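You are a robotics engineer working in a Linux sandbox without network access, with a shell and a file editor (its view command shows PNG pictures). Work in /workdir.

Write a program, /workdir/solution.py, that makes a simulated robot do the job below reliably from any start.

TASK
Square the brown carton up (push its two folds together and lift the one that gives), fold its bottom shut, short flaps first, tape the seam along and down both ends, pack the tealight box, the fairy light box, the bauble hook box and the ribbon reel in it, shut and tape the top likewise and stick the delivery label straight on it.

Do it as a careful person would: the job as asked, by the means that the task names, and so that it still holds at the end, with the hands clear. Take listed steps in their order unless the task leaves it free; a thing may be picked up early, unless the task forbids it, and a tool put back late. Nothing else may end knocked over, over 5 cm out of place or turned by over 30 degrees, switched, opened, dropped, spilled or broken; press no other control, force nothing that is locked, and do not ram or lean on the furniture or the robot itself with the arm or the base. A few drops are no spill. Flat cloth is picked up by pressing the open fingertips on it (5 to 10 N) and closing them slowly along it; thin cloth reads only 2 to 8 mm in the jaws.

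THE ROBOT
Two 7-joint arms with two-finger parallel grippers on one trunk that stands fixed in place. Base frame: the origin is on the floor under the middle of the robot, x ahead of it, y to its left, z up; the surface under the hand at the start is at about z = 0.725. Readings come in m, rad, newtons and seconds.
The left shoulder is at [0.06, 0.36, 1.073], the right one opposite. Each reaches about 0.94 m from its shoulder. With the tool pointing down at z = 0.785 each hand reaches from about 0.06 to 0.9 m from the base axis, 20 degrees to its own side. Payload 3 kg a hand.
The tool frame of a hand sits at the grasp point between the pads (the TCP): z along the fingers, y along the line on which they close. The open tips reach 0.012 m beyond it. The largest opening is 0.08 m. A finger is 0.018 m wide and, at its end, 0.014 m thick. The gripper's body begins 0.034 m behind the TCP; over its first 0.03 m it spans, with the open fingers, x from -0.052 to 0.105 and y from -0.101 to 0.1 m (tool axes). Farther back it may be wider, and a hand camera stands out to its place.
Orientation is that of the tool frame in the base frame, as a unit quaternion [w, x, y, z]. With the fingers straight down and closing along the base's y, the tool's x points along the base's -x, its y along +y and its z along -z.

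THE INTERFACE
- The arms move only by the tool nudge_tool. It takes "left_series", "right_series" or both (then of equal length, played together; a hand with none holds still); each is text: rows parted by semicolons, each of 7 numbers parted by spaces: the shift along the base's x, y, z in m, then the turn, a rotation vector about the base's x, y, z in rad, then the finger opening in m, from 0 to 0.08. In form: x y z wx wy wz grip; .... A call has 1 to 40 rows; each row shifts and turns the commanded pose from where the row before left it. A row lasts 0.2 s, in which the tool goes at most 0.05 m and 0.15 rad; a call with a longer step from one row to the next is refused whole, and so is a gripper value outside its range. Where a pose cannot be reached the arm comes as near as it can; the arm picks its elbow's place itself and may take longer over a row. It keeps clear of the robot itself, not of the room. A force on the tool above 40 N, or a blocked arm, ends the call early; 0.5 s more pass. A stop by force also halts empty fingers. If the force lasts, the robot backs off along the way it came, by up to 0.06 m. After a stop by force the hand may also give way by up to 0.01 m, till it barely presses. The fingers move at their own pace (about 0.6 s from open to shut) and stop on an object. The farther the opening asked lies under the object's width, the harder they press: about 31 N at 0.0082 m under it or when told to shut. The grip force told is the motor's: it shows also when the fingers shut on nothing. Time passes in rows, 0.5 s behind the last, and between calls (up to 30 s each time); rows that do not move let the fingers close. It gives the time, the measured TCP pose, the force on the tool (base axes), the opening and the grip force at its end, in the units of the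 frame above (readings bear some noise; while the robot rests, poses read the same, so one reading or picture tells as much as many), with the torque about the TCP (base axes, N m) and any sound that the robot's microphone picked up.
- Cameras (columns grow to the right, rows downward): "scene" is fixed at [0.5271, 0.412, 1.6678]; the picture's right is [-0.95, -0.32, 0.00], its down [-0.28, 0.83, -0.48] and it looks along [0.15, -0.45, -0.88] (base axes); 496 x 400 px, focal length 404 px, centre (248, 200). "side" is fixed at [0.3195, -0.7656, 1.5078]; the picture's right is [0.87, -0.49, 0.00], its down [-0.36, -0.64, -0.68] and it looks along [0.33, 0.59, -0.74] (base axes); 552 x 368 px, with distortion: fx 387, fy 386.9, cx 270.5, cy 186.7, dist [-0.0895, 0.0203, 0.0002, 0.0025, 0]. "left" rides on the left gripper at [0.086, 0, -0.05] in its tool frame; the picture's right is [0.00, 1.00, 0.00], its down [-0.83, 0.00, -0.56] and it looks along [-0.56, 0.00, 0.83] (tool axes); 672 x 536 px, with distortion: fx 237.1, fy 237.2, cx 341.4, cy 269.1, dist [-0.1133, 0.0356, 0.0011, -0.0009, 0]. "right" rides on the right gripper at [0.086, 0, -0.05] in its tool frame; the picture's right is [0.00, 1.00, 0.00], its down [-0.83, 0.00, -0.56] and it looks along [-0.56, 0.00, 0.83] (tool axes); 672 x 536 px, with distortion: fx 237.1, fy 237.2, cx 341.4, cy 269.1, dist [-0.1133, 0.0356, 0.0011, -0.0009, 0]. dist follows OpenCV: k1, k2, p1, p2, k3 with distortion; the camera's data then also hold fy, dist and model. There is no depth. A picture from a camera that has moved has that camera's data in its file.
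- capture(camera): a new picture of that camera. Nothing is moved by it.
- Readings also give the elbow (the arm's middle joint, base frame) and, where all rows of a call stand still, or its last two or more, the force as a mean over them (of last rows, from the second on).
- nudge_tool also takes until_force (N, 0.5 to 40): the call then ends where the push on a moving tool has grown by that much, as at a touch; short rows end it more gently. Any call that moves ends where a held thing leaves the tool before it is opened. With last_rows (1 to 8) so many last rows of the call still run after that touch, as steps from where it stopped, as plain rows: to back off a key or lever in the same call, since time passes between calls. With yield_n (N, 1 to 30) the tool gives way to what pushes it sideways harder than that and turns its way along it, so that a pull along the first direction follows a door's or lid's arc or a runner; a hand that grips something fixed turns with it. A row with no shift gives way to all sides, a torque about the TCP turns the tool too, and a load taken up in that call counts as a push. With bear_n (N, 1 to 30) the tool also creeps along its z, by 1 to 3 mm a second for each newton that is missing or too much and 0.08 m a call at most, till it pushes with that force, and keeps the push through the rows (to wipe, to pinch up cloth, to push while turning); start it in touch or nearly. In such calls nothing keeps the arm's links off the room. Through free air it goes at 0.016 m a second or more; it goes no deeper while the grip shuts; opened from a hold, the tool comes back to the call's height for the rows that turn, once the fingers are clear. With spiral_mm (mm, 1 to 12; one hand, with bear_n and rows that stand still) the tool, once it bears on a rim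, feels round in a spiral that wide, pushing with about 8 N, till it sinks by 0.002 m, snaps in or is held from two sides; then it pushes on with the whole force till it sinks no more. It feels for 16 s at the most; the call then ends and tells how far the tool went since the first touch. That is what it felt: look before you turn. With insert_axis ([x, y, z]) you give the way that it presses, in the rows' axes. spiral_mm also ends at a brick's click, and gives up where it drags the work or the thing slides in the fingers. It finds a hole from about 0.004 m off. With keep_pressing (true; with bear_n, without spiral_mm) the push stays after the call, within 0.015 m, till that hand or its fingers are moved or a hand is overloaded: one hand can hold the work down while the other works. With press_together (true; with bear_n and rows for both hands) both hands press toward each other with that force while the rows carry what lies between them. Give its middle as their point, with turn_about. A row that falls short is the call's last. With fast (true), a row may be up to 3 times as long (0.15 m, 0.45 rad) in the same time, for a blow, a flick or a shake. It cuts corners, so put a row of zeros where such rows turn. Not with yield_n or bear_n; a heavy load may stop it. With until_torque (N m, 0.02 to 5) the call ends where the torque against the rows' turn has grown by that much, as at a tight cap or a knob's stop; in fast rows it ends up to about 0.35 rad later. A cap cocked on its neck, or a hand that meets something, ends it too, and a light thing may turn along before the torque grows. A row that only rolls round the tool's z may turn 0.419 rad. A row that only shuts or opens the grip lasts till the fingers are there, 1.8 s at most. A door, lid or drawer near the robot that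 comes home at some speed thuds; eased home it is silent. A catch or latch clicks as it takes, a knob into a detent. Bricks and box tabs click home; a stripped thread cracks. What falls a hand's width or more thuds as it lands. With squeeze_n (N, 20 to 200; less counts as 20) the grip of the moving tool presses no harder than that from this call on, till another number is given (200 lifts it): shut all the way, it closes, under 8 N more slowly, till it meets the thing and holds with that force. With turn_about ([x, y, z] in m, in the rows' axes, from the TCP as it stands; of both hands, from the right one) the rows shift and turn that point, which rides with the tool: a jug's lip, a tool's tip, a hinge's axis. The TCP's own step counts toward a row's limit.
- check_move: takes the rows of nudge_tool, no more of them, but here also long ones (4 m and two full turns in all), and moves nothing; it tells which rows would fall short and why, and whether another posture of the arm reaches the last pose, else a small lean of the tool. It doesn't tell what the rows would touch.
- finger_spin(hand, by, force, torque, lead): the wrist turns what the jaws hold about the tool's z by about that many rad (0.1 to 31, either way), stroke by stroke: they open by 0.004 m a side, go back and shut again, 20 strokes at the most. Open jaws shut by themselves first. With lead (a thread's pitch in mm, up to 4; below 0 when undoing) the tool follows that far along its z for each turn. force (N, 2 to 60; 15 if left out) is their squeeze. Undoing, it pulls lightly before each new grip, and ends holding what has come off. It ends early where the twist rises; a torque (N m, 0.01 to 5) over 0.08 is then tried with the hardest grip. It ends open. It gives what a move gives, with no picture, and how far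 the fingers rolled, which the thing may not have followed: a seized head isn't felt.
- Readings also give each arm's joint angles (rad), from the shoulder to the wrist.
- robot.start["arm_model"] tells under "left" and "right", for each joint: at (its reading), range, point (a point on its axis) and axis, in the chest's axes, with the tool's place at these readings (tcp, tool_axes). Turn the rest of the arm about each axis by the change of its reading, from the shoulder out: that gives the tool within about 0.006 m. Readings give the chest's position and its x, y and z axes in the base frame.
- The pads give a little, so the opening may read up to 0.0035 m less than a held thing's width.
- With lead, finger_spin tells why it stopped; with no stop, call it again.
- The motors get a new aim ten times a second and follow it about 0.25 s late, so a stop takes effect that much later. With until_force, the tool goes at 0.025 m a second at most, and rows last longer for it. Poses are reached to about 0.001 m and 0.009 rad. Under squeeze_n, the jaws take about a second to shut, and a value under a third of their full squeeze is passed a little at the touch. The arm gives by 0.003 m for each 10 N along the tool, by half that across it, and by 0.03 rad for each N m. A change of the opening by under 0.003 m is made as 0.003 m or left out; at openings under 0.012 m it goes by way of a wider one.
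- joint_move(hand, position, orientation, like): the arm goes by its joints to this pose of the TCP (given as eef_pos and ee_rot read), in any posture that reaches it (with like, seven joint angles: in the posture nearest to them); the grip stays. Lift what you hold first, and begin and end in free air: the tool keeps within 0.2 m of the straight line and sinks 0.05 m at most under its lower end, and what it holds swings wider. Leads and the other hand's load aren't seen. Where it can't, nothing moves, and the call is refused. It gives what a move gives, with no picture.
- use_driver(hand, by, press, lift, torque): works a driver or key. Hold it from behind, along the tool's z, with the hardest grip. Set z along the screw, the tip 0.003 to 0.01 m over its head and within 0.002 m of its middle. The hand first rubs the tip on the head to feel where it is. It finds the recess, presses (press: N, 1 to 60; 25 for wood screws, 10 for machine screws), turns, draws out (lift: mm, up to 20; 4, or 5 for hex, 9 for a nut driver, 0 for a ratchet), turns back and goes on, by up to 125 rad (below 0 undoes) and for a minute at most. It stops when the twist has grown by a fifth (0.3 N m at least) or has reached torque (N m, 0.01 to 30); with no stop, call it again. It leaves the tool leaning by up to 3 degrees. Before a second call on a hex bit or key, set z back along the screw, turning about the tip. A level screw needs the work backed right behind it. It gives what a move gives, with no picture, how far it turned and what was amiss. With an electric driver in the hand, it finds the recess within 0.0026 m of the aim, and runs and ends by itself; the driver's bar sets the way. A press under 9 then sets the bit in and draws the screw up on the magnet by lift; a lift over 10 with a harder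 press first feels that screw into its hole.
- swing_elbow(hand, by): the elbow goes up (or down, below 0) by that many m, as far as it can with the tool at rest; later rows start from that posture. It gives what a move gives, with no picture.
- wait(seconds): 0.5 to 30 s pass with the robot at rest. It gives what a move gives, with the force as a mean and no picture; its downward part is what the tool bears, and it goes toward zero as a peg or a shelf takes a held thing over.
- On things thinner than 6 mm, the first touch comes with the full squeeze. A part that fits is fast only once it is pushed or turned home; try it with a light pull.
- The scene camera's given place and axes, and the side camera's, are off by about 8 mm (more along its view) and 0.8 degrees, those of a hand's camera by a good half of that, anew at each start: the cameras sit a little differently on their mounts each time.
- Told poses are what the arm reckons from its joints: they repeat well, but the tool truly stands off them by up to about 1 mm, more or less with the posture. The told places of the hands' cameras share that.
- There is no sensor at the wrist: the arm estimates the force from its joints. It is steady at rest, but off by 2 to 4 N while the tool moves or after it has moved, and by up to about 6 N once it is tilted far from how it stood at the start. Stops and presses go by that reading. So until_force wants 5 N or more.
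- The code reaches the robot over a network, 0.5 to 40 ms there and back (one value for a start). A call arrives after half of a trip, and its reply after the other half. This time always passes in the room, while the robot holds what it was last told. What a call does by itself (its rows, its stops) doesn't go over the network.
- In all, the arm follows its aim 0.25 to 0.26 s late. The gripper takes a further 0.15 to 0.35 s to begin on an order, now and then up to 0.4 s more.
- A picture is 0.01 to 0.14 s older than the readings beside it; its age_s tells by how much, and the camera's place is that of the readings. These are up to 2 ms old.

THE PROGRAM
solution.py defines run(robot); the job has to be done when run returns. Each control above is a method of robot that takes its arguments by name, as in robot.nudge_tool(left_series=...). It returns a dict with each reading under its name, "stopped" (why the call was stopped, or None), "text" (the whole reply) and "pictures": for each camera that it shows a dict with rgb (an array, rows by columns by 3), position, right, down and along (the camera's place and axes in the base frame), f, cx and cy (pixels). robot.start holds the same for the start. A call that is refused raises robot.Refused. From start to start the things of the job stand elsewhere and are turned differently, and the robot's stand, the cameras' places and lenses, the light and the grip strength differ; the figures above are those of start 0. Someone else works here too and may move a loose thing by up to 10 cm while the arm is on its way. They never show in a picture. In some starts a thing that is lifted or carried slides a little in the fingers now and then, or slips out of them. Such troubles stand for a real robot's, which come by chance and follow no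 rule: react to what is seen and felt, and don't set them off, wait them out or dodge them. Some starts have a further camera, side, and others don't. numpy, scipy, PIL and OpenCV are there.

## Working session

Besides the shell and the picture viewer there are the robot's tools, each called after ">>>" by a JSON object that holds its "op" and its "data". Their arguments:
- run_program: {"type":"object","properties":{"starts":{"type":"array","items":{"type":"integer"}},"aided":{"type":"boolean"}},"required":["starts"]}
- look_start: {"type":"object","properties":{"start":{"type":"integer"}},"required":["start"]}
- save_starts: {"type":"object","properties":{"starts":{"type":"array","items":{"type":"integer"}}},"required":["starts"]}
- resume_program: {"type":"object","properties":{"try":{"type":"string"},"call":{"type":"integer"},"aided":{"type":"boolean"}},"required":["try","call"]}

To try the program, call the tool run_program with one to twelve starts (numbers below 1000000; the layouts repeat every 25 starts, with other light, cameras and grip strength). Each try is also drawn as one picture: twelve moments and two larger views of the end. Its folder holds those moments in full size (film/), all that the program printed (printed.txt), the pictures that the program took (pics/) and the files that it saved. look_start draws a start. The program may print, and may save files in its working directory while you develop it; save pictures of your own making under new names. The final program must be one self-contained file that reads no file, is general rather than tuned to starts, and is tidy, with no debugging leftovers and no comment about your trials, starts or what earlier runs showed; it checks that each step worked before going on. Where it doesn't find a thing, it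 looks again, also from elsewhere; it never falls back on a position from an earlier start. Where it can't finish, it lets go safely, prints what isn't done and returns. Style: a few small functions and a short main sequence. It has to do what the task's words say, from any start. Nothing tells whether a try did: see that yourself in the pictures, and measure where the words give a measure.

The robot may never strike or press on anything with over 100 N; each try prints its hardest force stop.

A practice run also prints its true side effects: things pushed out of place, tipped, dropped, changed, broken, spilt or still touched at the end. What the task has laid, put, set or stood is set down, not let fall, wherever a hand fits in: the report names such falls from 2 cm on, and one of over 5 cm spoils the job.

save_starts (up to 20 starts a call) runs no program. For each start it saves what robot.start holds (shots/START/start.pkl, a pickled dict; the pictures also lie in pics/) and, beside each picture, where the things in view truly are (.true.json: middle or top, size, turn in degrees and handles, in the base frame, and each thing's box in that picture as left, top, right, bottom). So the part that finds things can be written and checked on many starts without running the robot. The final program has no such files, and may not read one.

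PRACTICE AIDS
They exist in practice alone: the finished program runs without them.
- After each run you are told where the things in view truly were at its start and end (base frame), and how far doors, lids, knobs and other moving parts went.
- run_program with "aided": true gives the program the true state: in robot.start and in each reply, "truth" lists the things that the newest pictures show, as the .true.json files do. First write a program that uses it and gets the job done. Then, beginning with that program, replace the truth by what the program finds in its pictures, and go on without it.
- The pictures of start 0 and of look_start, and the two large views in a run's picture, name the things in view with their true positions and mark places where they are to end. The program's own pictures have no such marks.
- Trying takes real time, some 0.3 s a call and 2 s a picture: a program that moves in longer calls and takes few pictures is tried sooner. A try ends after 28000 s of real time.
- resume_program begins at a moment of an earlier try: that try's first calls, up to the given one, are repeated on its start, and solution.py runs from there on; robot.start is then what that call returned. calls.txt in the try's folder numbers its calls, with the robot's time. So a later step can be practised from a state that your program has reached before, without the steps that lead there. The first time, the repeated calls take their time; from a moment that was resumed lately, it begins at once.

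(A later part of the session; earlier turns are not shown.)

```bash
cd /workdir; for d in runs/049*; do echo "#### $d"; grep -E "MOVED|tangled" $d/log.txt | cut -c1-150; grep -E "^==|TROUBLE" $d/log.txt | tail -2; done
```

```text
#### runs/049_start0
== 14 spread_short_flaps  call 224 t=394.8
TROUBLE left hand out of reach, approached as far as the arm can: row 11 (row 11: the arm would meet the other arm; short by 0.005 m and 0.052 rad) ['run:975', 'spread_short_flaps:596', 'sweep:578', 'approach:397', 'travel:184', 'move:169']
#### runs/049_start1
== 14 spread_short_flaps  call 224 t=383.4
TROUBLE left hand out of reach, approached as far as the arm can: row 11 (row 11: the arm would meet the other arm; short by 0.005 m and 0.052 rad) ['run:975', 'spread_short_flaps:596', 'sweep:578', 'approach:397', 'travel:184', 'move:169']
#### runs/049_start18
== 20 shut_flaps [-58] call 310 t=493.8
TROUBLE stopped in row 2 (left hand): the force on the tool passed its limit at 40 N (the readings are from after the stop); the commanded pose is now the measured one ['run:975', 'shut_flaps:632', 'fold_short_flaps:602', 'sweep:579', 'move:169']
#### runs/049_start3
== 14 spread_short_flaps  call 224 t=394.2
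TROUBLE left hand out of reach, approached as far as the arm can: row 12 (row 12: the arm would meet the other arm; short by 0.005 m and 0.052 rad) ['run:975', 'spread_short_flaps:596', 'sweep:578', 'approach:397', 'travel:184', 'move:169']
#### runs/049_start5
   tangled left [-1.78, -0.522, 1.983, 1.691, 0.717, 1.271, -1.648]
   tangled left [-1.669, -0.925, 1.574, 1.627, 1.131, 1.585, -1.819]
   untangled left [-0.042, -0.063, 0.188, 2.122, 0.014, 1.079, 0.14] time: 180.3
== 11 roll_over  call 192 t=361.9
TROUBLE the hands did not meet the carton ['run:975', 'roll_over:525']
#### runs/049_start7
== 14 spread_short_flaps  call 224 t=396.0
TROUBLE left hand out of reach, approached as far as the arm can: row 11 (row 11: the arm would meet the other arm; short by 0.009 m and 0.105 rad) ['run:975', 'spread_short_flaps:596', 'sweep:578', 'approach:397', 'travel:184', 'move:169']
```

```bash
cd /workdir && ls && wc -l src/*.py
```

```text
__pycache__
dev
dry.py
fake.py
geo.py
kin.py
lk.py
mk.sh
mont.py
pics
runs
shots
solution.py
src
start0
tab.py
v
  199 src/1_core.py
  108 src/2_shapes.py
   76 src/3_truth.py
  557 src/4_steps.py
   38 src/5_dev.py
   21 src/5_x.py
  999 total
```

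```bash
cd /workdir && cat src/1_core.py src/2_shapes.py
```

```text
"""Square a flat carton up, tape its bottom, pack four goods in it, tape its top and label it.

Lengths are in metres and angles in degrees. A spot is (x, y, yaw) on the table; the steps give their
poses in the frame of the spot at which the hand cameras have just seen the thing.
"""
import itertools
from collections import namedtuple

import cv2
import numpy as np
from scipy.spatial.transform import Rotation

X, Y, Z = np.eye(3)
DOWN = np.diag([-1.0, 1.0, -1.0])
SIDE = {'left': 1, 'right': -1}
TABLE = 0.725
TIP = 0.012                      # fingertips beyond the grasp point
FINGER = 0.009                   # half the width of a finger
SHOULDER = np.array([0.06, 0.36, 1.073])
WORK = np.array([0.635, -0.14, -6.0])    # where both hands reach all round the carton
EASY_POSTURE = [0, 0, 0, 2.1, 0, 1, 0]

Pose = namedtuple('Pose', 'p R grip')


class Trouble(Exception):
    """A move or a step did not go as planned."""


# ---------------------------------------------------------------- geometry

def vec(*values):
    return np.array(values, float)


def sin(angle):
    return np.sin(np.radians(angle))


def cos(angle):
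    return np.cos(np.radians(angle))


def rot(axis, angle):
    return cv2.Rodrigues(np.radians(angle) * np.asarray(axis, float))[0]


def wrap(angle, period=360):
    return (angle + period / 2) % period - period / 2


def aim(yaw, lean=0, toward=0):
    """Fingers down and turned by yaw, the wrist leaning toward the given compass direction."""
    return rot(rot(Z, toward) @ Y, lean) @ rot(Z, yaw) @ DOWN


def tip(point, R, grip=None):
    """The pose that has its fingertips at the point."""
    return Pose(np.asarray(point, float) - TIP * R[:, 2], R, grip)


def shifted(pose, by, grip=None):
    return Pose(pose.p + by, pose.R, pose.grip if grip is None else grip)


def at(spot, points):
    """Points given in the frame of a spot, in the base frame."""
    return np.asarray(points) @ rot(Z, spot[2]).T + vec(spot[0], spot[1], 0)


def seen_from(spot, points):
    """Points given in the base frame, in the frame of a spot."""
    return (np.asarray(points) - vec(spot[0], spot[1], 0)) @ rot(Z, spot[2])


def placed(spot, pose):
    return Pose(at(spot, pose.p), rot(Z, spot[2]) @ pose.R, pose.grip)


def apart(spot, other):
    """How far two spots differ, a turn counting as its arc at 0.1 m."""
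    return np.hypot(*(spot[:2] - other[:2])) + 0.1 * abs(np.radians(wrap(spot[2] - other[2])))


def swing_and_twist(hand, R):
    """Split an orientation into a lean from straight down and a roll within the wrist's range."""
    axis = np.cross(-Z, R[:, 2])
    lean = np.degrees(np.arctan2(np.linalg.norm(axis), -R[2, 2]))
    swing = axis * lean / max(np.linalg.norm(axis), 1e-9)
    rest = rot(swing, -1) @ R @ DOWN
    middle = SIDE[hand] * (-60 + 0.75 * lean)
    return np.r_[swing, middle + wrap(np.degrees(np.arctan2(rest[1, 0], rest[0, 0])) - middle)]


def between(hand, start, end, count):
    """Evenly spaced poses from start to end that never roll the wrist past its stop."""
    first, last = swing_and_twist(hand, start.R), swing_and_twist(hand, end.R)
    for share in np.linspace(0, 1, count + 1)[1:]:
        turn = first + share * (last - first)
        yield Pose(start.p + share * (end.p - start.p), rot(turn[:3], 1) @ aim(turn[3]), end.grip)


# ---------------------------------------------------------------- moving

class Arms:
    """Plays lists of poses on one arm or on both together."""

    def __init__(self, robot):
        self.robot = robot
        self.readings = robot.start
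        self.heard = ''
        self.goal = {hand: self.pose(hand)._replace(grip=0.08) for hand in SIDE}

    def pose(self, hand):
        w, x, y, z = self.readings[hand + '_ee_rot']
        return Pose(np.array(self.readings[hand + '_eef_pos']), Rotation.from_quat([x, y, z, w]).as_matrix(), None)

    def force(self, hand):
        return np.array(self.readings[hand + '_ft_force'])

    def width(self, hand):
        return self.readings[hand + '_width']

    def note(self, reply):
        self.readings = reply
        self.heard += ' '.join(line for line in reply['text'].split('\n') if 'heard' in line)

    def wait(self, seconds):
        self.note(self.robot.wait(seconds=seconds))

    def paths(self, ways, step, turn):
        """Cut the ways into rows of the same number, each path starting at the present goal."""
        paths = {hand: [self.goal[hand]] for hand in ways}
        for ends in itertools.zip_longest(*ways.values()):
            legs, count = {}, 1
            for hand, end in zip(ways, ends):
                start = paths[hand][-1]
                end = start if end is None else end._replace(grip=start.grip if end.grip is None else end.grip)
                change = swing_and_twist(hand, end.R) - swing_and_twist(hand, start.R)
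                angle = np.linalg.norm(change[:3]) + abs(change[3])
                count = max(count, np.linalg.norm(end.p - start.p) / step, angle / turn)
                legs[hand] = (start, end)
            for hand, leg in legs.items():
                paths[hand] += between(hand, *leg, int(np.ceil(count - 1e-6)))
        return paths

    @staticmethod
    def series(paths):
        def row(a, b):
            turn = Rotation.from_matrix(b.R @ a.R.T).as_rotvec()
            return ' '.join(f'{value:.6f}' for value in (*(b.p - a.p), *turn, np.clip(b.grip, 0, 0.08)))
        return {hand + '_series': '; '.join(map(row, path, path[1:])) for hand, path in paths.items()}

    def move(self, spot=(0, 0, 0), left=(), right=(), step=0.045, turn=8, **options):
        """Follow the poses, given in the frame of the spot. Returns whether a touch ended the move."""
        ways = {hand: [placed(spot, pose) for pose in way] for hand, way in zip(SIDE, (left, right)) if way}
        paths = self.paths(ways, step, turn)
        for first in range(0, len(next(iter(paths.values()))) - 1, 40):
            part = {hand: path[first:first + 41] for hand, path in paths.items()}
            self.note(self.robot.nudge_tool(**self.series(part), **options))
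            reply = self.readings
            fault = reply['stopped'] or next((l for l in reply['text'].split('\n') if 'out of reach' in l), None)
            for hand, path in part.items():
                strayed = fault or 'bear_n' in options
                self.goal[hand] = self.pose(hand)._replace(grip=path[-1].grip) if strayed else path[-1]
            if fault and 'until_force' in options and 'as much as was asked' in fault:
                return True
            if fault:
                raise Trouble(fault)
        return False

    def shift(self, hand, by, grip=None, **options):
        return self.move(**{hand: [shifted(self.goal[hand], by, grip)]}, **options)

    def grip(self, hand, opening, **options):
        self.shift(hand, 0 * Z, opening, **options)

    def route(self, hand, end, height):
        """Up to the height, across, and down to the end."""
        start = self.goal[hand]
        return [shifted(start, max(0, height - start.p[2]) * Z), shifted(end, max(0, height - end.p[2]) * Z), end]

    def travel(self, spot=(0, 0, 0), height=1.06, turn=8, **ends):
        self.move(turn=turn, **{hand: self.route(hand, placed(spot, end), height) for hand, end in ends.items()})

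    def tangled(self, hand):
        """Whether the shoulder has flipped into its mirrored posture, in which the elbow gets in the way."""
        angles = self.readings[hand + '_joint angles']
        return max(abs(angles[0]), abs(angles[2]), abs(angles[4])) > 1.6

    def untangle(self, hand):
        self.note(self.robot.joint_move(hand=hand, position=self.readings[hand + '_eef_pos'], orientation=self.readings[hand + '_ee_rot'], like=EASY_POSTURE))
        self.goal[hand] = self.pose(hand)._replace(grip=self.goal[hand].grip)

    def reaches(self, hand, way):
        paths = self.paths({hand: way}, step=0.25, turn=30)
        return 'every row is in reach' in self.robot.check_move(**self.series(paths))['text']


# ---------------------------------------------------------------- shapes
# A shape is a list of prisms, and a prism is an array of its two end polygons.

CARD = 0.0035
LENGTH, WIDTH, HEIGHT, FLAP = 0.22, 0.15, 0.102, 0.0755     # from crease to crease
STEP = 0.004                     # the short flaps' creases lie this much nearer to the middle
FOLD = (LENGTH + WIDTH) / 2      # from the middle of the flat carton to either fold
GOODS = {'tealight box': (0.118, 0.042, 0.036), 'fairy light box': (0.085, 0.05, 0.04),
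         'ribbon reel': (0.056, 0.056, 0.03), 'bauble hook box': (0.065, 0.045, 0.025)}
LABEL = (0.114, 0.076)
FEEDER = TABLE + 0.075
HANDLE = vec(-0.043, -0.017, TABLE + 0.029)                  # where the tape gun is gripped
ROLLER = vec(0.1388, -0.0512, TABLE + 0.029)
ROLLER_RADIUS = 0.012

# The squared carton turns about its cross axis by quarters; each stance has its own middle height.
ON_END, BOTTOM_UP, ON_OTHER_END, UPRIGHT = range(4)
MIDDLE = TABLE + vec(LENGTH / 2 + CARD, HEIGHT / 2 + FLAP, LENGTH / 2 + CARD, (HEIGHT + CARD) / 2)
OUTWARD = (-X, X, Y, -Y)         # near, far, left and right wall

# The hand as boxes in the tool frame: body, cable block, camera, camera stalk and wrist.
HAND = [((-0.02, -0.102, -0.06), (0.02, 0.102, -0.034)), ((-0.031, -0.102, -0.125), (0.031, 0.102, -0.06)),
        ((-0.052, -0.015, -0.08), (0, 0.015, -0.045)), ((0.068, -0.013, -0.075), (0.105, 0.013, -0.04)),
        ((0, -0.013, -0.085), (0.105, 0.013, -0.06)), ((-0.055, -0.055, -0.3), (0.055, 0.055, -0.1))]


def slab(corner, a, b, c):
    ring = corner + np.array([0 * a, a, a + b, b])
    return np.array([ring, ring + c])


def block(x, y, z):
    """A box between the given limits."""
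    return slab(vec(x[0], y[0], z[0]), (x[1] - x[0]) * X, (y[1] - y[0]) * Y, (z[1] - z[0]) * Z)


def drum(x, y, radius, z):
    angles = np.arange(0, 360, 18)
    return np.array([np.c_[x + radius * cos(angles), y + radius * sin(angles), 0 * angles + level] for level in z])


def flat_shape():
    long, short = HEIGHT / 2 + FLAP, HEIGHT / 2 + FLAP - STEP
    return [block((-long, long), (FOLD - LENGTH, FOLD), (TABLE, TABLE + CARD)),
            block((-long, long), (-FOLD, LENGTH - FOLD), (TABLE + 0.009, TABLE + 0.0125)),
            block((-short, short), (-FOLD, FOLD), (TABLE + 0.003, TABLE + 0.0085))]


def carton_shape(stance, shear, top, bottom):
    """The squared carton, given its flaps' angles as they lie round the end that is (or will next be) up."""
    shape = []
    for out, *angles in zip(OUTWARD, top, bottom):
        is_long = abs(out[1])
        along = np.cross(Z, out) * (LENGTH if is_long else WIDTH)
        corner = out * (WIDTH if is_long else LENGTH) / 2 - along / 2
        half = HEIGHT / 2 - (0 if is_long else STEP)
        shape.append(slab(corner - half * Z, along, 2 * half * Z, CARD * out))
        for up, angle in zip((Z, -Z), angles):
            flap, face = up * cos(angle) - out * sin(angle), out * cos(angle) + up * sin(angle)
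            shape.append(slab(corner + half * up + CARD / 2 * (out - face), along, FLAP * flap, CARD * face))
    skew = np.array([[cos(shear), 0, 0], [sin(shear), 1, 0], [0, 0, 1]])
    turn = rot(Y, -90) if stance in (ON_END, ON_OTHER_END) else np.eye(3)
    middle = MIDDLE[stance] if turn[2, 2] > 0.5 else TABLE + CARD + LENGTH / 2 * cos(shear)
    return [prism @ (turn @ skew).T + middle * Z for prism in shape]


def good_shape(name):
    length, width, height = GOODS[name]
    if length == width:
        return [drum(0, 0, width / 2, (TABLE, TABLE + height))]
    return [block((-length / 2, length / 2), (-width / 2, width / 2), (TABLE, TABLE + height))]


def gun_shape():
    return [block((-0.153, -0.03), (-0.028, -0.006), (TABLE + 0.014, TABLE + 0.044)),
            drum(0.0344, 0.0084, 0.0528, (TABLE + 0.005, TABLE + 0.053)),
            block((0.07, 0.151), (-0.063, -0.01), (TABLE, TABLE + 0.058))]


def label_shape():
    return [block((-LABEL[0] / 2, LABEL[0] / 2), (-LABEL[1] / 2, LABEL[1] / 2), (FEEDER - 0.0002, FEEDER))]


def cloud(shape, spacing=0.012):
    """Points all over the shape's side faces and its two ends."""
    points = []
    for prism in shape:
        axis = prism.mean(axis=1, keepdims=True).repeat(prism.shape[1], axis=1)
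        for inner, outer in ((prism[0], prism[1]), (axis[0], prism[0]), (axis[1], prism[1])):
            for a, b, c, d in zip(inner, outer, np.roll(inner, 1, 0), np.roll(outer, 1, 0)):
                u = np.linspace(0, 1, 2 + int(np.linalg.norm(b - a) / spacing))[:, None, None]
                v = np.linspace(0, 1, 2 + int(np.linalg.norm(d - b) / spacing))[None, :, None]
                points.append(((a + u * (b - a)) * (1 - v) + (c + u * (d - c)) * v).reshape(-1, 3))
    return np.unique(np.concatenate(points).round(3), axis=0)


def gap(points, boxes):
    """The least distance from the points to the boxes; negative where one is inside."""
    beyond = [np.maximum(low - points, points - high) for low, high in np.array(boxes)]
    return min((np.linalg.norm(np.maximum(d, 0), axis=1) + np.minimum(d.max(axis=1), 0)).min() for d in beyond)


def hand_gap(pose, points):
    outer = pose.grip / 2 + 0.014
    fingers = [((-FINGER, -outer, -0.01), (FINGER, outer, TIP)), ((-0.011, -outer - 0.012, -0.034), (0.011, outer + 0.012, -0.01))]
    return gap((points - pose.p) @ pose.R, HAND + fingers)
```

```bash
cd /workdir && sed -n 1,290p src/4_steps.py
```

```text
# ---------------------------------------------------------------- common moves

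def park(bench, *hands):
    bench.arms.travel(**{hand: Pose(vec(0.58, -0.08 + 0.36 * SIDE[hand], 1.08), DOWN, 0.08) for hand in hands})
    for hand in filter(bench.arms.tangled, hands):
        bench.arms.untangle(hand)
        print('   untangled', hand, bench.arms.readings[hand + '_joint angles'], bench.arms.readings['text'][:100])


def approach(bench, name, height=1.06, **hover):
    """Bring the hands to poses near the thing and look, until it is seen to have stayed where it was."""
    for _ in range(4):
        spot = bench.spot[name]
        bench.arms.travel(spot, height, **hover)
        if apart(spot, bench.look(name, *hover)) < 0.012:
            return bench.spot[name]
        height = 0
    raise Trouble(f'the {name} keeps moving')


def inspect_carton(bench):
    """Look at the squared carton from both sides."""
    level = MIDDLE[bench.stance] + 0.23
    return approach(bench, 'carton', **{hand: tip((-0.02, 0.21 * s, level), aim(-90 * s, 12, 90 * s), 0.08)
                                        for hand, s in SIDE.items()})


def both(pose_of, *args):
    """Mirrored ways for the two hands, from a function of the side and each of the values."""
    return {hand: [pose_of(s, *values) for values in zip(*args)] for hand, s in SIDE.items()}


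# ---------------------------------------------------------------- squaring the carton

def room_to_open(spot, others):
    """How much room the flat carton and the hands at its folds have at a spot."""
    zones = [((-0.128, -FOLD, 0), (0.128, FOLD, 2)), ((-0.105, -FOLD - 0.045, 0), (0.105, FOLD + 0.035, 2)),
             ((-0.02, -FOLD - 0.085, 0), (0.02, FOLD + 0.04, 2))]
    return gap(seen_from(spot, others), zones)


def make_room(bench):
    """Slide the flat carton, under the fingertips, to where both its folds are free."""
    arms = bench.arms
    for _ in range(4):
        others = bench.points('carton')
        spots = [WORK * (1, 1, 0) + offset for offset in itertools.product((0.005, 0.025), np.arange(-0.08, 0.1, 0.01), range(-12, 13, 4))]
        goal = max(spots, key=lambda spot: min(room_to_open(spot, others), 0.03) - 0.05 * apart(spot, WORK))
        if apart(bench.spot['carton'], goal) < 0.04 and room_to_open(bench.spot['carton'], others) > min(room_to_open(goal, others), 0.02) - 0.01:
            return
        press = tip((0, -0.035, TABLE + 0.025), DOWN, 0.08)
        spot = approach(bench, 'carton', 0.95, right=shifted(press, 0.18 * Z))
        arms.move(spot, right=[press])
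        arms.shift('right', -0.025 * Z, until_force=6)
        press.p[2] = arms.goal['right'].p[2]
        arms.move(spot + 1.05 * (goal - spot), right=[press], step=0.008, turn=2, bear_n=8)
        arms.shift('right', 0.22 * Z)
        print('   drag goal', goal.round(3), 'room', round(room_to_open(goal, others), 3), 'got', bench.look('carton', 'right').round(3))


def on_folds(opening, rise, left_lean, right_lean, slide, lift, squeeze):
    """A finger edge of each hand in the groove of a fold, for a carton opened and tipped by these angles."""
    hinge = vec(0, FOLD - LENGTH + slide, TABLE + CARD + lift)
    left = hinge + LENGTH * vec(0, cos(rise), sin(rise)) + 0.0007 * max(0, cos(opening)) * Z
    right = hinge + WIDTH * vec(0, -cos(opening - rise), sin(opening - rise))
    right -= vec(0, 0.001 * sin(opening), 0.0025 * max(0, cos(opening)))
    inward = squeeze * (right - left) / np.linalg.norm(right - left)
    poses = []
    for point, R in ((left + inward, aim(90, left_lean, 90)), (right - inward, aim(-90, right_lean, -90))):
        poses.append(tip(point - FINGER * R[:, 0], R, 0.05))
    return poses


def follow_folds(arms, keys, first_spot, last_spot=None, step=0.01):
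    keys = np.array(keys, float)
    shares = np.linspace(0, 1, 5 * len(keys) - 4)[1:]
    ways = []
    for share in shares:
        key = [np.interp(share, np.linspace(0, 1, len(keys)), column) for column in keys.T]
        spot = first_spot if last_spot is None else first_spot + share * (last_spot - first_spot)
        ways.append([placed(spot, pose) for pose in on_folds(*key)])
    arms.move(left=[left for left, _ in ways], right=[right for _, right in ways], step=step, turn=3)


def open_up(bench):
    """Push the folds together, lift the one that gives, bend the corners past square and stand the carton on end."""
    arms = bench.arms
    left, right = on_folds(2, 0, 10, 15, 0, 0, -0.007)
    spot = approach(bench, 'carton', 0.95, left=shifted(left, 0.13 * Z), right=shifted(right, 0.13 * Z))
    arms.move(spot, left=[shifted(left, 0.008 * Z)], right=[shifted(right, 0.008 * Z)], step=0.03)
    error = {}
    for hand in SIDE:
        arms.shift(hand, -0.016 * Z, until_force=6, step=0.002)
        p, R, _ = arms.goal[hand]
        error[hand] = np.clip(p[2] + TIP * R[2, 2] - FINGER * abs(R[2, 0]) - TABLE - 0.0002, -0.002, 0.002) * Z
        print('   table', hand, error[hand][2].round(4), arms.force(hand))
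        arms.shift(hand, 0.002 * Z)
    for opening, squeeze in ((2, -0.007), (2, 0.006), (6, 0.006), (6, 0.011), (10, 0.009), (15, 0.005)):
        poses = on_folds(opening, 0, 10, 15, 0, 0, squeeze)
        arms.move(spot, **{hand: [shifted(pose, error[hand])] for hand, pose in zip(SIDE, poses)}, step=0.003)
        print('   open', opening, arms.force('left'), arms.force('right'))
    raised, bent = (35, 0, 15, 15, 0, 0.045, 0.002), (135, 43, 80, 32, -0.04, 0.008, 0.002)
    follow_folds(arms, [(15, 0, 10, 15, 0, 0, 0.005), (35, 0, 15, 15, 0, 0.008, 0.002), raised], spot)
    print('   raised', arms.force('left'), arms.force('right'))
    goal = vec(*at(WORK, 0.0365 * Y)[:2], WORK[2])
    follow_folds(arms, [raised, (55, 0, 37, 15, -0.02, 0.045, 0.002), (85, 14, 55, 21, -0.04, 0.03, 0.002),
                        (110, 25, 73, 25, -0.04, 0.015, 0.002), bent], spot, goal)
    arms.wait(20)
    print('   bent', arms.force('left'), arms.force('right'))
    follow_folds(arms, [bent, (115, 62, 45, 48, 0, 0.008, 0.002), (100, 74, 25, 58, 0.03, 0.003, 0.002),
                        (90, 78, 15, 58, 0.04, 0.0005, 0.002), (84, 76, 15, 56, 0.04, 0.0005, 0.002)], goal)
    left, right = arms.goal['left'], arms.goal['right']
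    arms.move(left=[shifted(left, vec(0, 0.02, 0.03))], right=[shifted(right, vec(0, -0.025, 0.02))], step=0.01)
    arms.move(left=[shifted(left, vec(0, 0.08, 0.06))], right=[shifted(right, vec(0, -0.06, 0.13))])
    bench.stance, bench.spot['carton'] = ON_END, WORK.copy()
    inspect_carton(bench)


# For each stance: the hands' roll at the start, the grip from the carton's middle, and the wrists' lean.
ROLLS = {ON_END: (-90, vec(0, 0, 0.046), 0), BOTTOM_UP: (-35, vec(-0.046, 0, 0), 0),
         ON_OTHER_END: (-90, vec(-0.026, 0, 0.038), 18)}


def roll_over(bench):
    """Take the carton by its long walls between both hands, turn it by a quarter and set it down."""
    arms = bench.arms
    start, offset, lean = ROLLS[bench.stance]
    hold = -0.005
    if lean: lean, hold = VARIANT

    def clasp(side, point, turned, spare):
        reach = WIDTH / 2 + CARD + FINGER * sin(lean) + spare
        return tip(point + side * reach * Y, rot(Y, start + turned) @ aim(90 * side, 90 - lean, 90 * side), 0.08 if lean else 0.06)

    first = MIDDLE[bench.stance] * Z + offset
    last = MIDDLE[bench.stance + 1] * Z + rot(Y, 90) @ offset
    spot = approach(bench, 'carton', **{hand: clasp(s, first + 0.06 * Z, 0, 0.08) for hand, s in SIDE.items()})
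    arms.move(spot, **both(clasp, [first], [0], [0.025]))
    arms.move(spot, **both(clasp, [first], [0], [hold]), step=0.005)
    print('   clasp', lean, hold, arms.force('left'), arms.force('right'))
    if arms.force('left')[1] - arms.force('right')[1] < 4:
        raise Trouble('the hands did not meet the carton')

    def swing(side, share):
        point = vec(first[0] + share * (last[0] - first[0]), 0, TABLE + 0.225)
        if lean:
            point[2] = TABLE + first[2] - TABLE + (last[2] - TABLE) * sin(90 * share) - (first[2] - TABLE) * (1 - cos(90 * share)) + 0.015
        return placed(spot + share * (WORK - spot), clasp(side, point, 90 * share, hold))

    arms.move(**both(swing, np.linspace(0, 1, 17)), step=0.02)
    print('   turned', arms.force('left'), arms.force('right'), arms.heard); arms.heard = ''
    arms.move(WORK, **both(clasp, [last + 0.015 * Z], [90], [hold]), step=0.02)
    if lean:
        for spare in np.arange(hold, 0.001, 0.0015):
            arms.move(WORK, **both(clasp, [last + 0.015 * Z], [90], [spare]))
            T = bench.truth([], 'swing')
            print('   margin', round(spare, 4), (arms.force('left') - arms.force('right'))[1].round(1) / 2, [T.get('brown carton' + n, {}).get('centre', [0] * 3)[2] for n in ('', ' back wall', ' left wall', ' right wall')])
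        hold = spare
    arms.move(WORK, **both(clasp, [last - 0.0005 * Z] * 2, [90, 90], [hold, 0.015]), step=0.005)
    arms.move(WORK, **both(clasp, [last + 0.03 * Z], [90], [0.07]))
    bench.stance, bench.spot['carton'] = bench.stance + 1, WORK.copy()
    if bench.stance == ON_OTHER_END:
        bench.flaps, bench.under = bench.under, bench.flaps
    inspect_carton(bench)


# ---------------------------------------------------------------- flaps

def rim(bench):
    """The height of the long flaps' creases."""
    return MIDDLE[bench.stance] + HEIGHT / 2


def on_flap(bench, out, angle, radius, R, grip, inside=False):
    """The fingertips against a flap that stands at the angle (0 upright, 90 shut), so far from its crease."""
    is_long = abs(out[1])
    crease = out * (WIDTH if is_long else LENGTH) / 2 + (rim(bench) - (0 if is_long else STEP)) * Z
    face = (out * cos(angle) + Z * sin(angle)) * (-1 if inside else 1)
    bulk = FINGER * abs(face @ R[:, 0]) + (0.012 + grip / 2) * abs(face @ R[:, 1]) + (0 if inside else CARD / 2)
    return tip(crease + radius * (Z * cos(angle) - out * sin(angle)) + bulk * face, R, grip)


def from_side(side, lean):
    return aim(-90 * side, lean, 90 * side)


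def from_end(side, lean):
    """The left hand works the near short flap and the right hand the far one."""
    return aim(0, lean, 180) if side > 0 else aim(180)


def sweep(bench, pose_of, first, last, back, hold):
    """Both hands swing a pair of flaps, so that their pushes cancel, and hold them until the creases have set."""
    arms = bench.arms
    spot = approach(bench, 'carton', **{hand: shifted(pose_of(s, first), 0.09 * Z) for hand, s in SIDE.items()})
    arms.move(spot, **both(pose_of, [first]))
    arms.move(spot, **both(pose_of, np.linspace(first, last, 18)[1:]), step=0.012)
    print('   swept', arms.force('left'), arms.force('right'))
    arms.wait(hold)
    arms.move(spot, **both(pose_of, np.linspace(last, back, 6)[1:]), step=0.02)
    arms.move(**{hand: [shifted(arms.goal[hand], 0.09 * Z)] for hand in SIDE})


def spread_long_flaps(bench):
    def push(side, angle):
        return on_flap(bench, side * Y, angle, np.interp(angle, (-100, -60, 0), (0.047, 0.051, 0.066)), from_side(side, np.interp(angle, (-35, 9), (14, 23))), 0.04, True)
    sweep(bench, push, 9, -100, -35, 3)


def spread_short_flaps(bench):
    def push(side, angle):
        return on_flap(bench, -side * X, angle, np.interp(angle, (-85, 0), (0.05, 0.066)), from_end(side, 25), 0, True)
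    sweep(bench, push, 12, -85, -25, 5)


def fold_short_flaps(bench, first):
    def push(side, angle):
        return on_flap(bench, -side * X, angle, np.interp(angle, (20, 115), (0.058, 0.045)), from_end(side, 33), 0)
    sweep(bench, push, first, 108, 35, 15)


def fold_long_flaps(bench):
    """The right hand keeps both short flaps down until the left has folded a long one over them."""
    arms = bench.arms

    def push(side, angle, lean=45):
        return on_flap(bench, side * Y, angle, np.interp(angle, (30, 90), (0.059, 0.045)), from_side(side, lean), 0.05)

    def beside(side):
        return [shifted(push(side, -62), vec(0, 0.05 * side, 0.06)), shifted(push(side, -62), vec(0, 0.02 * side, -0.004))]

    hold = tip((0, -0.045, rim(bench) - 0.002), aim(90), 0.08)
    spot = approach(bench, 'carton', left=shifted(beside(1)[0], 0.06 * Z), right=shifted(hold, 0.12 * Z))
    arms.move(spot, right=[shifted(hold, 0.055 * Z)], left=beside(1))
    arms.move(spot, right=[hold], step=0.01)
    print('   hold', arms.force('right'))
    arms.move(spot, left=[push(1, angle) for angle in range(-62, 59, 6)], step=0.01)
    arms.move(spot, right=[shifted(hold, 0.1 * Z), shifted(beside(-1)[0], 0.06 * Z), *beside(-1)])
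    arms.move(spot, left=[push(1, angle, np.interp(angle, (58, 90), (45, 8))) for angle in range(62, 91, 4)], step=0.01)
    arms.shift('left', -0.004 * Z, step=0.003)
    print('   A down', arms.force('left'))
    arms.move(spot, right=[push(-1, angle) for angle in range(-62, 95, 6)], step=0.01)
    arms.wait(8)
    arms.move(spot, **both(lambda s, angle: push(s, angle, 8 if s > 0 else 45), range(90, 19, -10)), step=0.012)
    arms.move(**{hand: [shifted(arms.goal[hand], vec(0, 0.06 * s, 0.08))] for hand, s in SIDE.items()})


def shut_flaps(bench, short_from):
    fold_short_flaps(bench, short_from)
    inspect_carton(bench)
    fold_long_flaps(bench)
    inspect_carton(bench)


# ---------------------------------------------------------------- tape

# The hand leans back until the handle's tail all but rests against it, so that the nose cannot droop.
GUN_GRASP = Pose(HANDLE, aim(0, 20, 180), 0.05)


def take_gun(bench):
    arms = bench.arms
    spot = approach(bench, 'tape gun', right=shifted(GUN_GRASP._replace(R=DOWN), 0.14 * Z))
    arms.move(spot, right=[shifted(GUN_GRASP, 0.05 * Z), shifted(GUN_GRASP, 0.01 * Z)], step=0.03)
    arms.move(spot, right=[GUN_GRASP], step=0.004)
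    print('   at gun', arms.force('right'))
    arms.grip('right', 0, squeeze_n=200)
    gun_report(bench, 'gun gripped')
    arms.shift('right', 0.02 * Z, step=0.01)
    arms.shift('right', 0.18 * Z, step=0.03)
    gun_report(bench, 'gun lifted')


def gun_report(bench, tag, hands=('right',)):
    arms = bench.arms
    t = bench.truth(hands, tag).get('red tape gun')
    p, R, _ = arms.pose('right')
    if t:
        c, h = (np.array(t['centre']) - p) @ R, (np.array(t['handles'][0]) - p) @ R
        print('   ' + tag, arms.width('right'), arms.readings['right_finger_force'], 'centre', c.round(4), 'droop', np.degrees(np.arctan2(c[2] - h[2], h[0] - c[0])).round(1), 'twist', np.degrees(np.arctan2(c[1] - h[1], np.hypot(c[2] - h[2], h[0] - c[0]))).round(1))


def put_gun_back(bench):
    arms = bench.arms
    spot, grasp = bench.spot['tape gun'], GUN_GRASP._replace(grip=None)
    arms.move(turn=6, right=[shifted(arms.goal['right'], (rim(bench) + 0.26 - arms.goal['right'].p[2]) * Z)])
    arms.move(WORK, right=[with_gun((-0.03, -0.3, rim(bench) + 0.03), 0)], turn=6)
    arms.move(spot, right=[shifted(grasp, 0.22 * Z), shifted(grasp, 0.03 * Z)], turn=6)
    gun_report(bench, 'gun back')
    arms.move(spot, right=[shifted(grasp, 0.0005 * Z)], step=0.005)
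```

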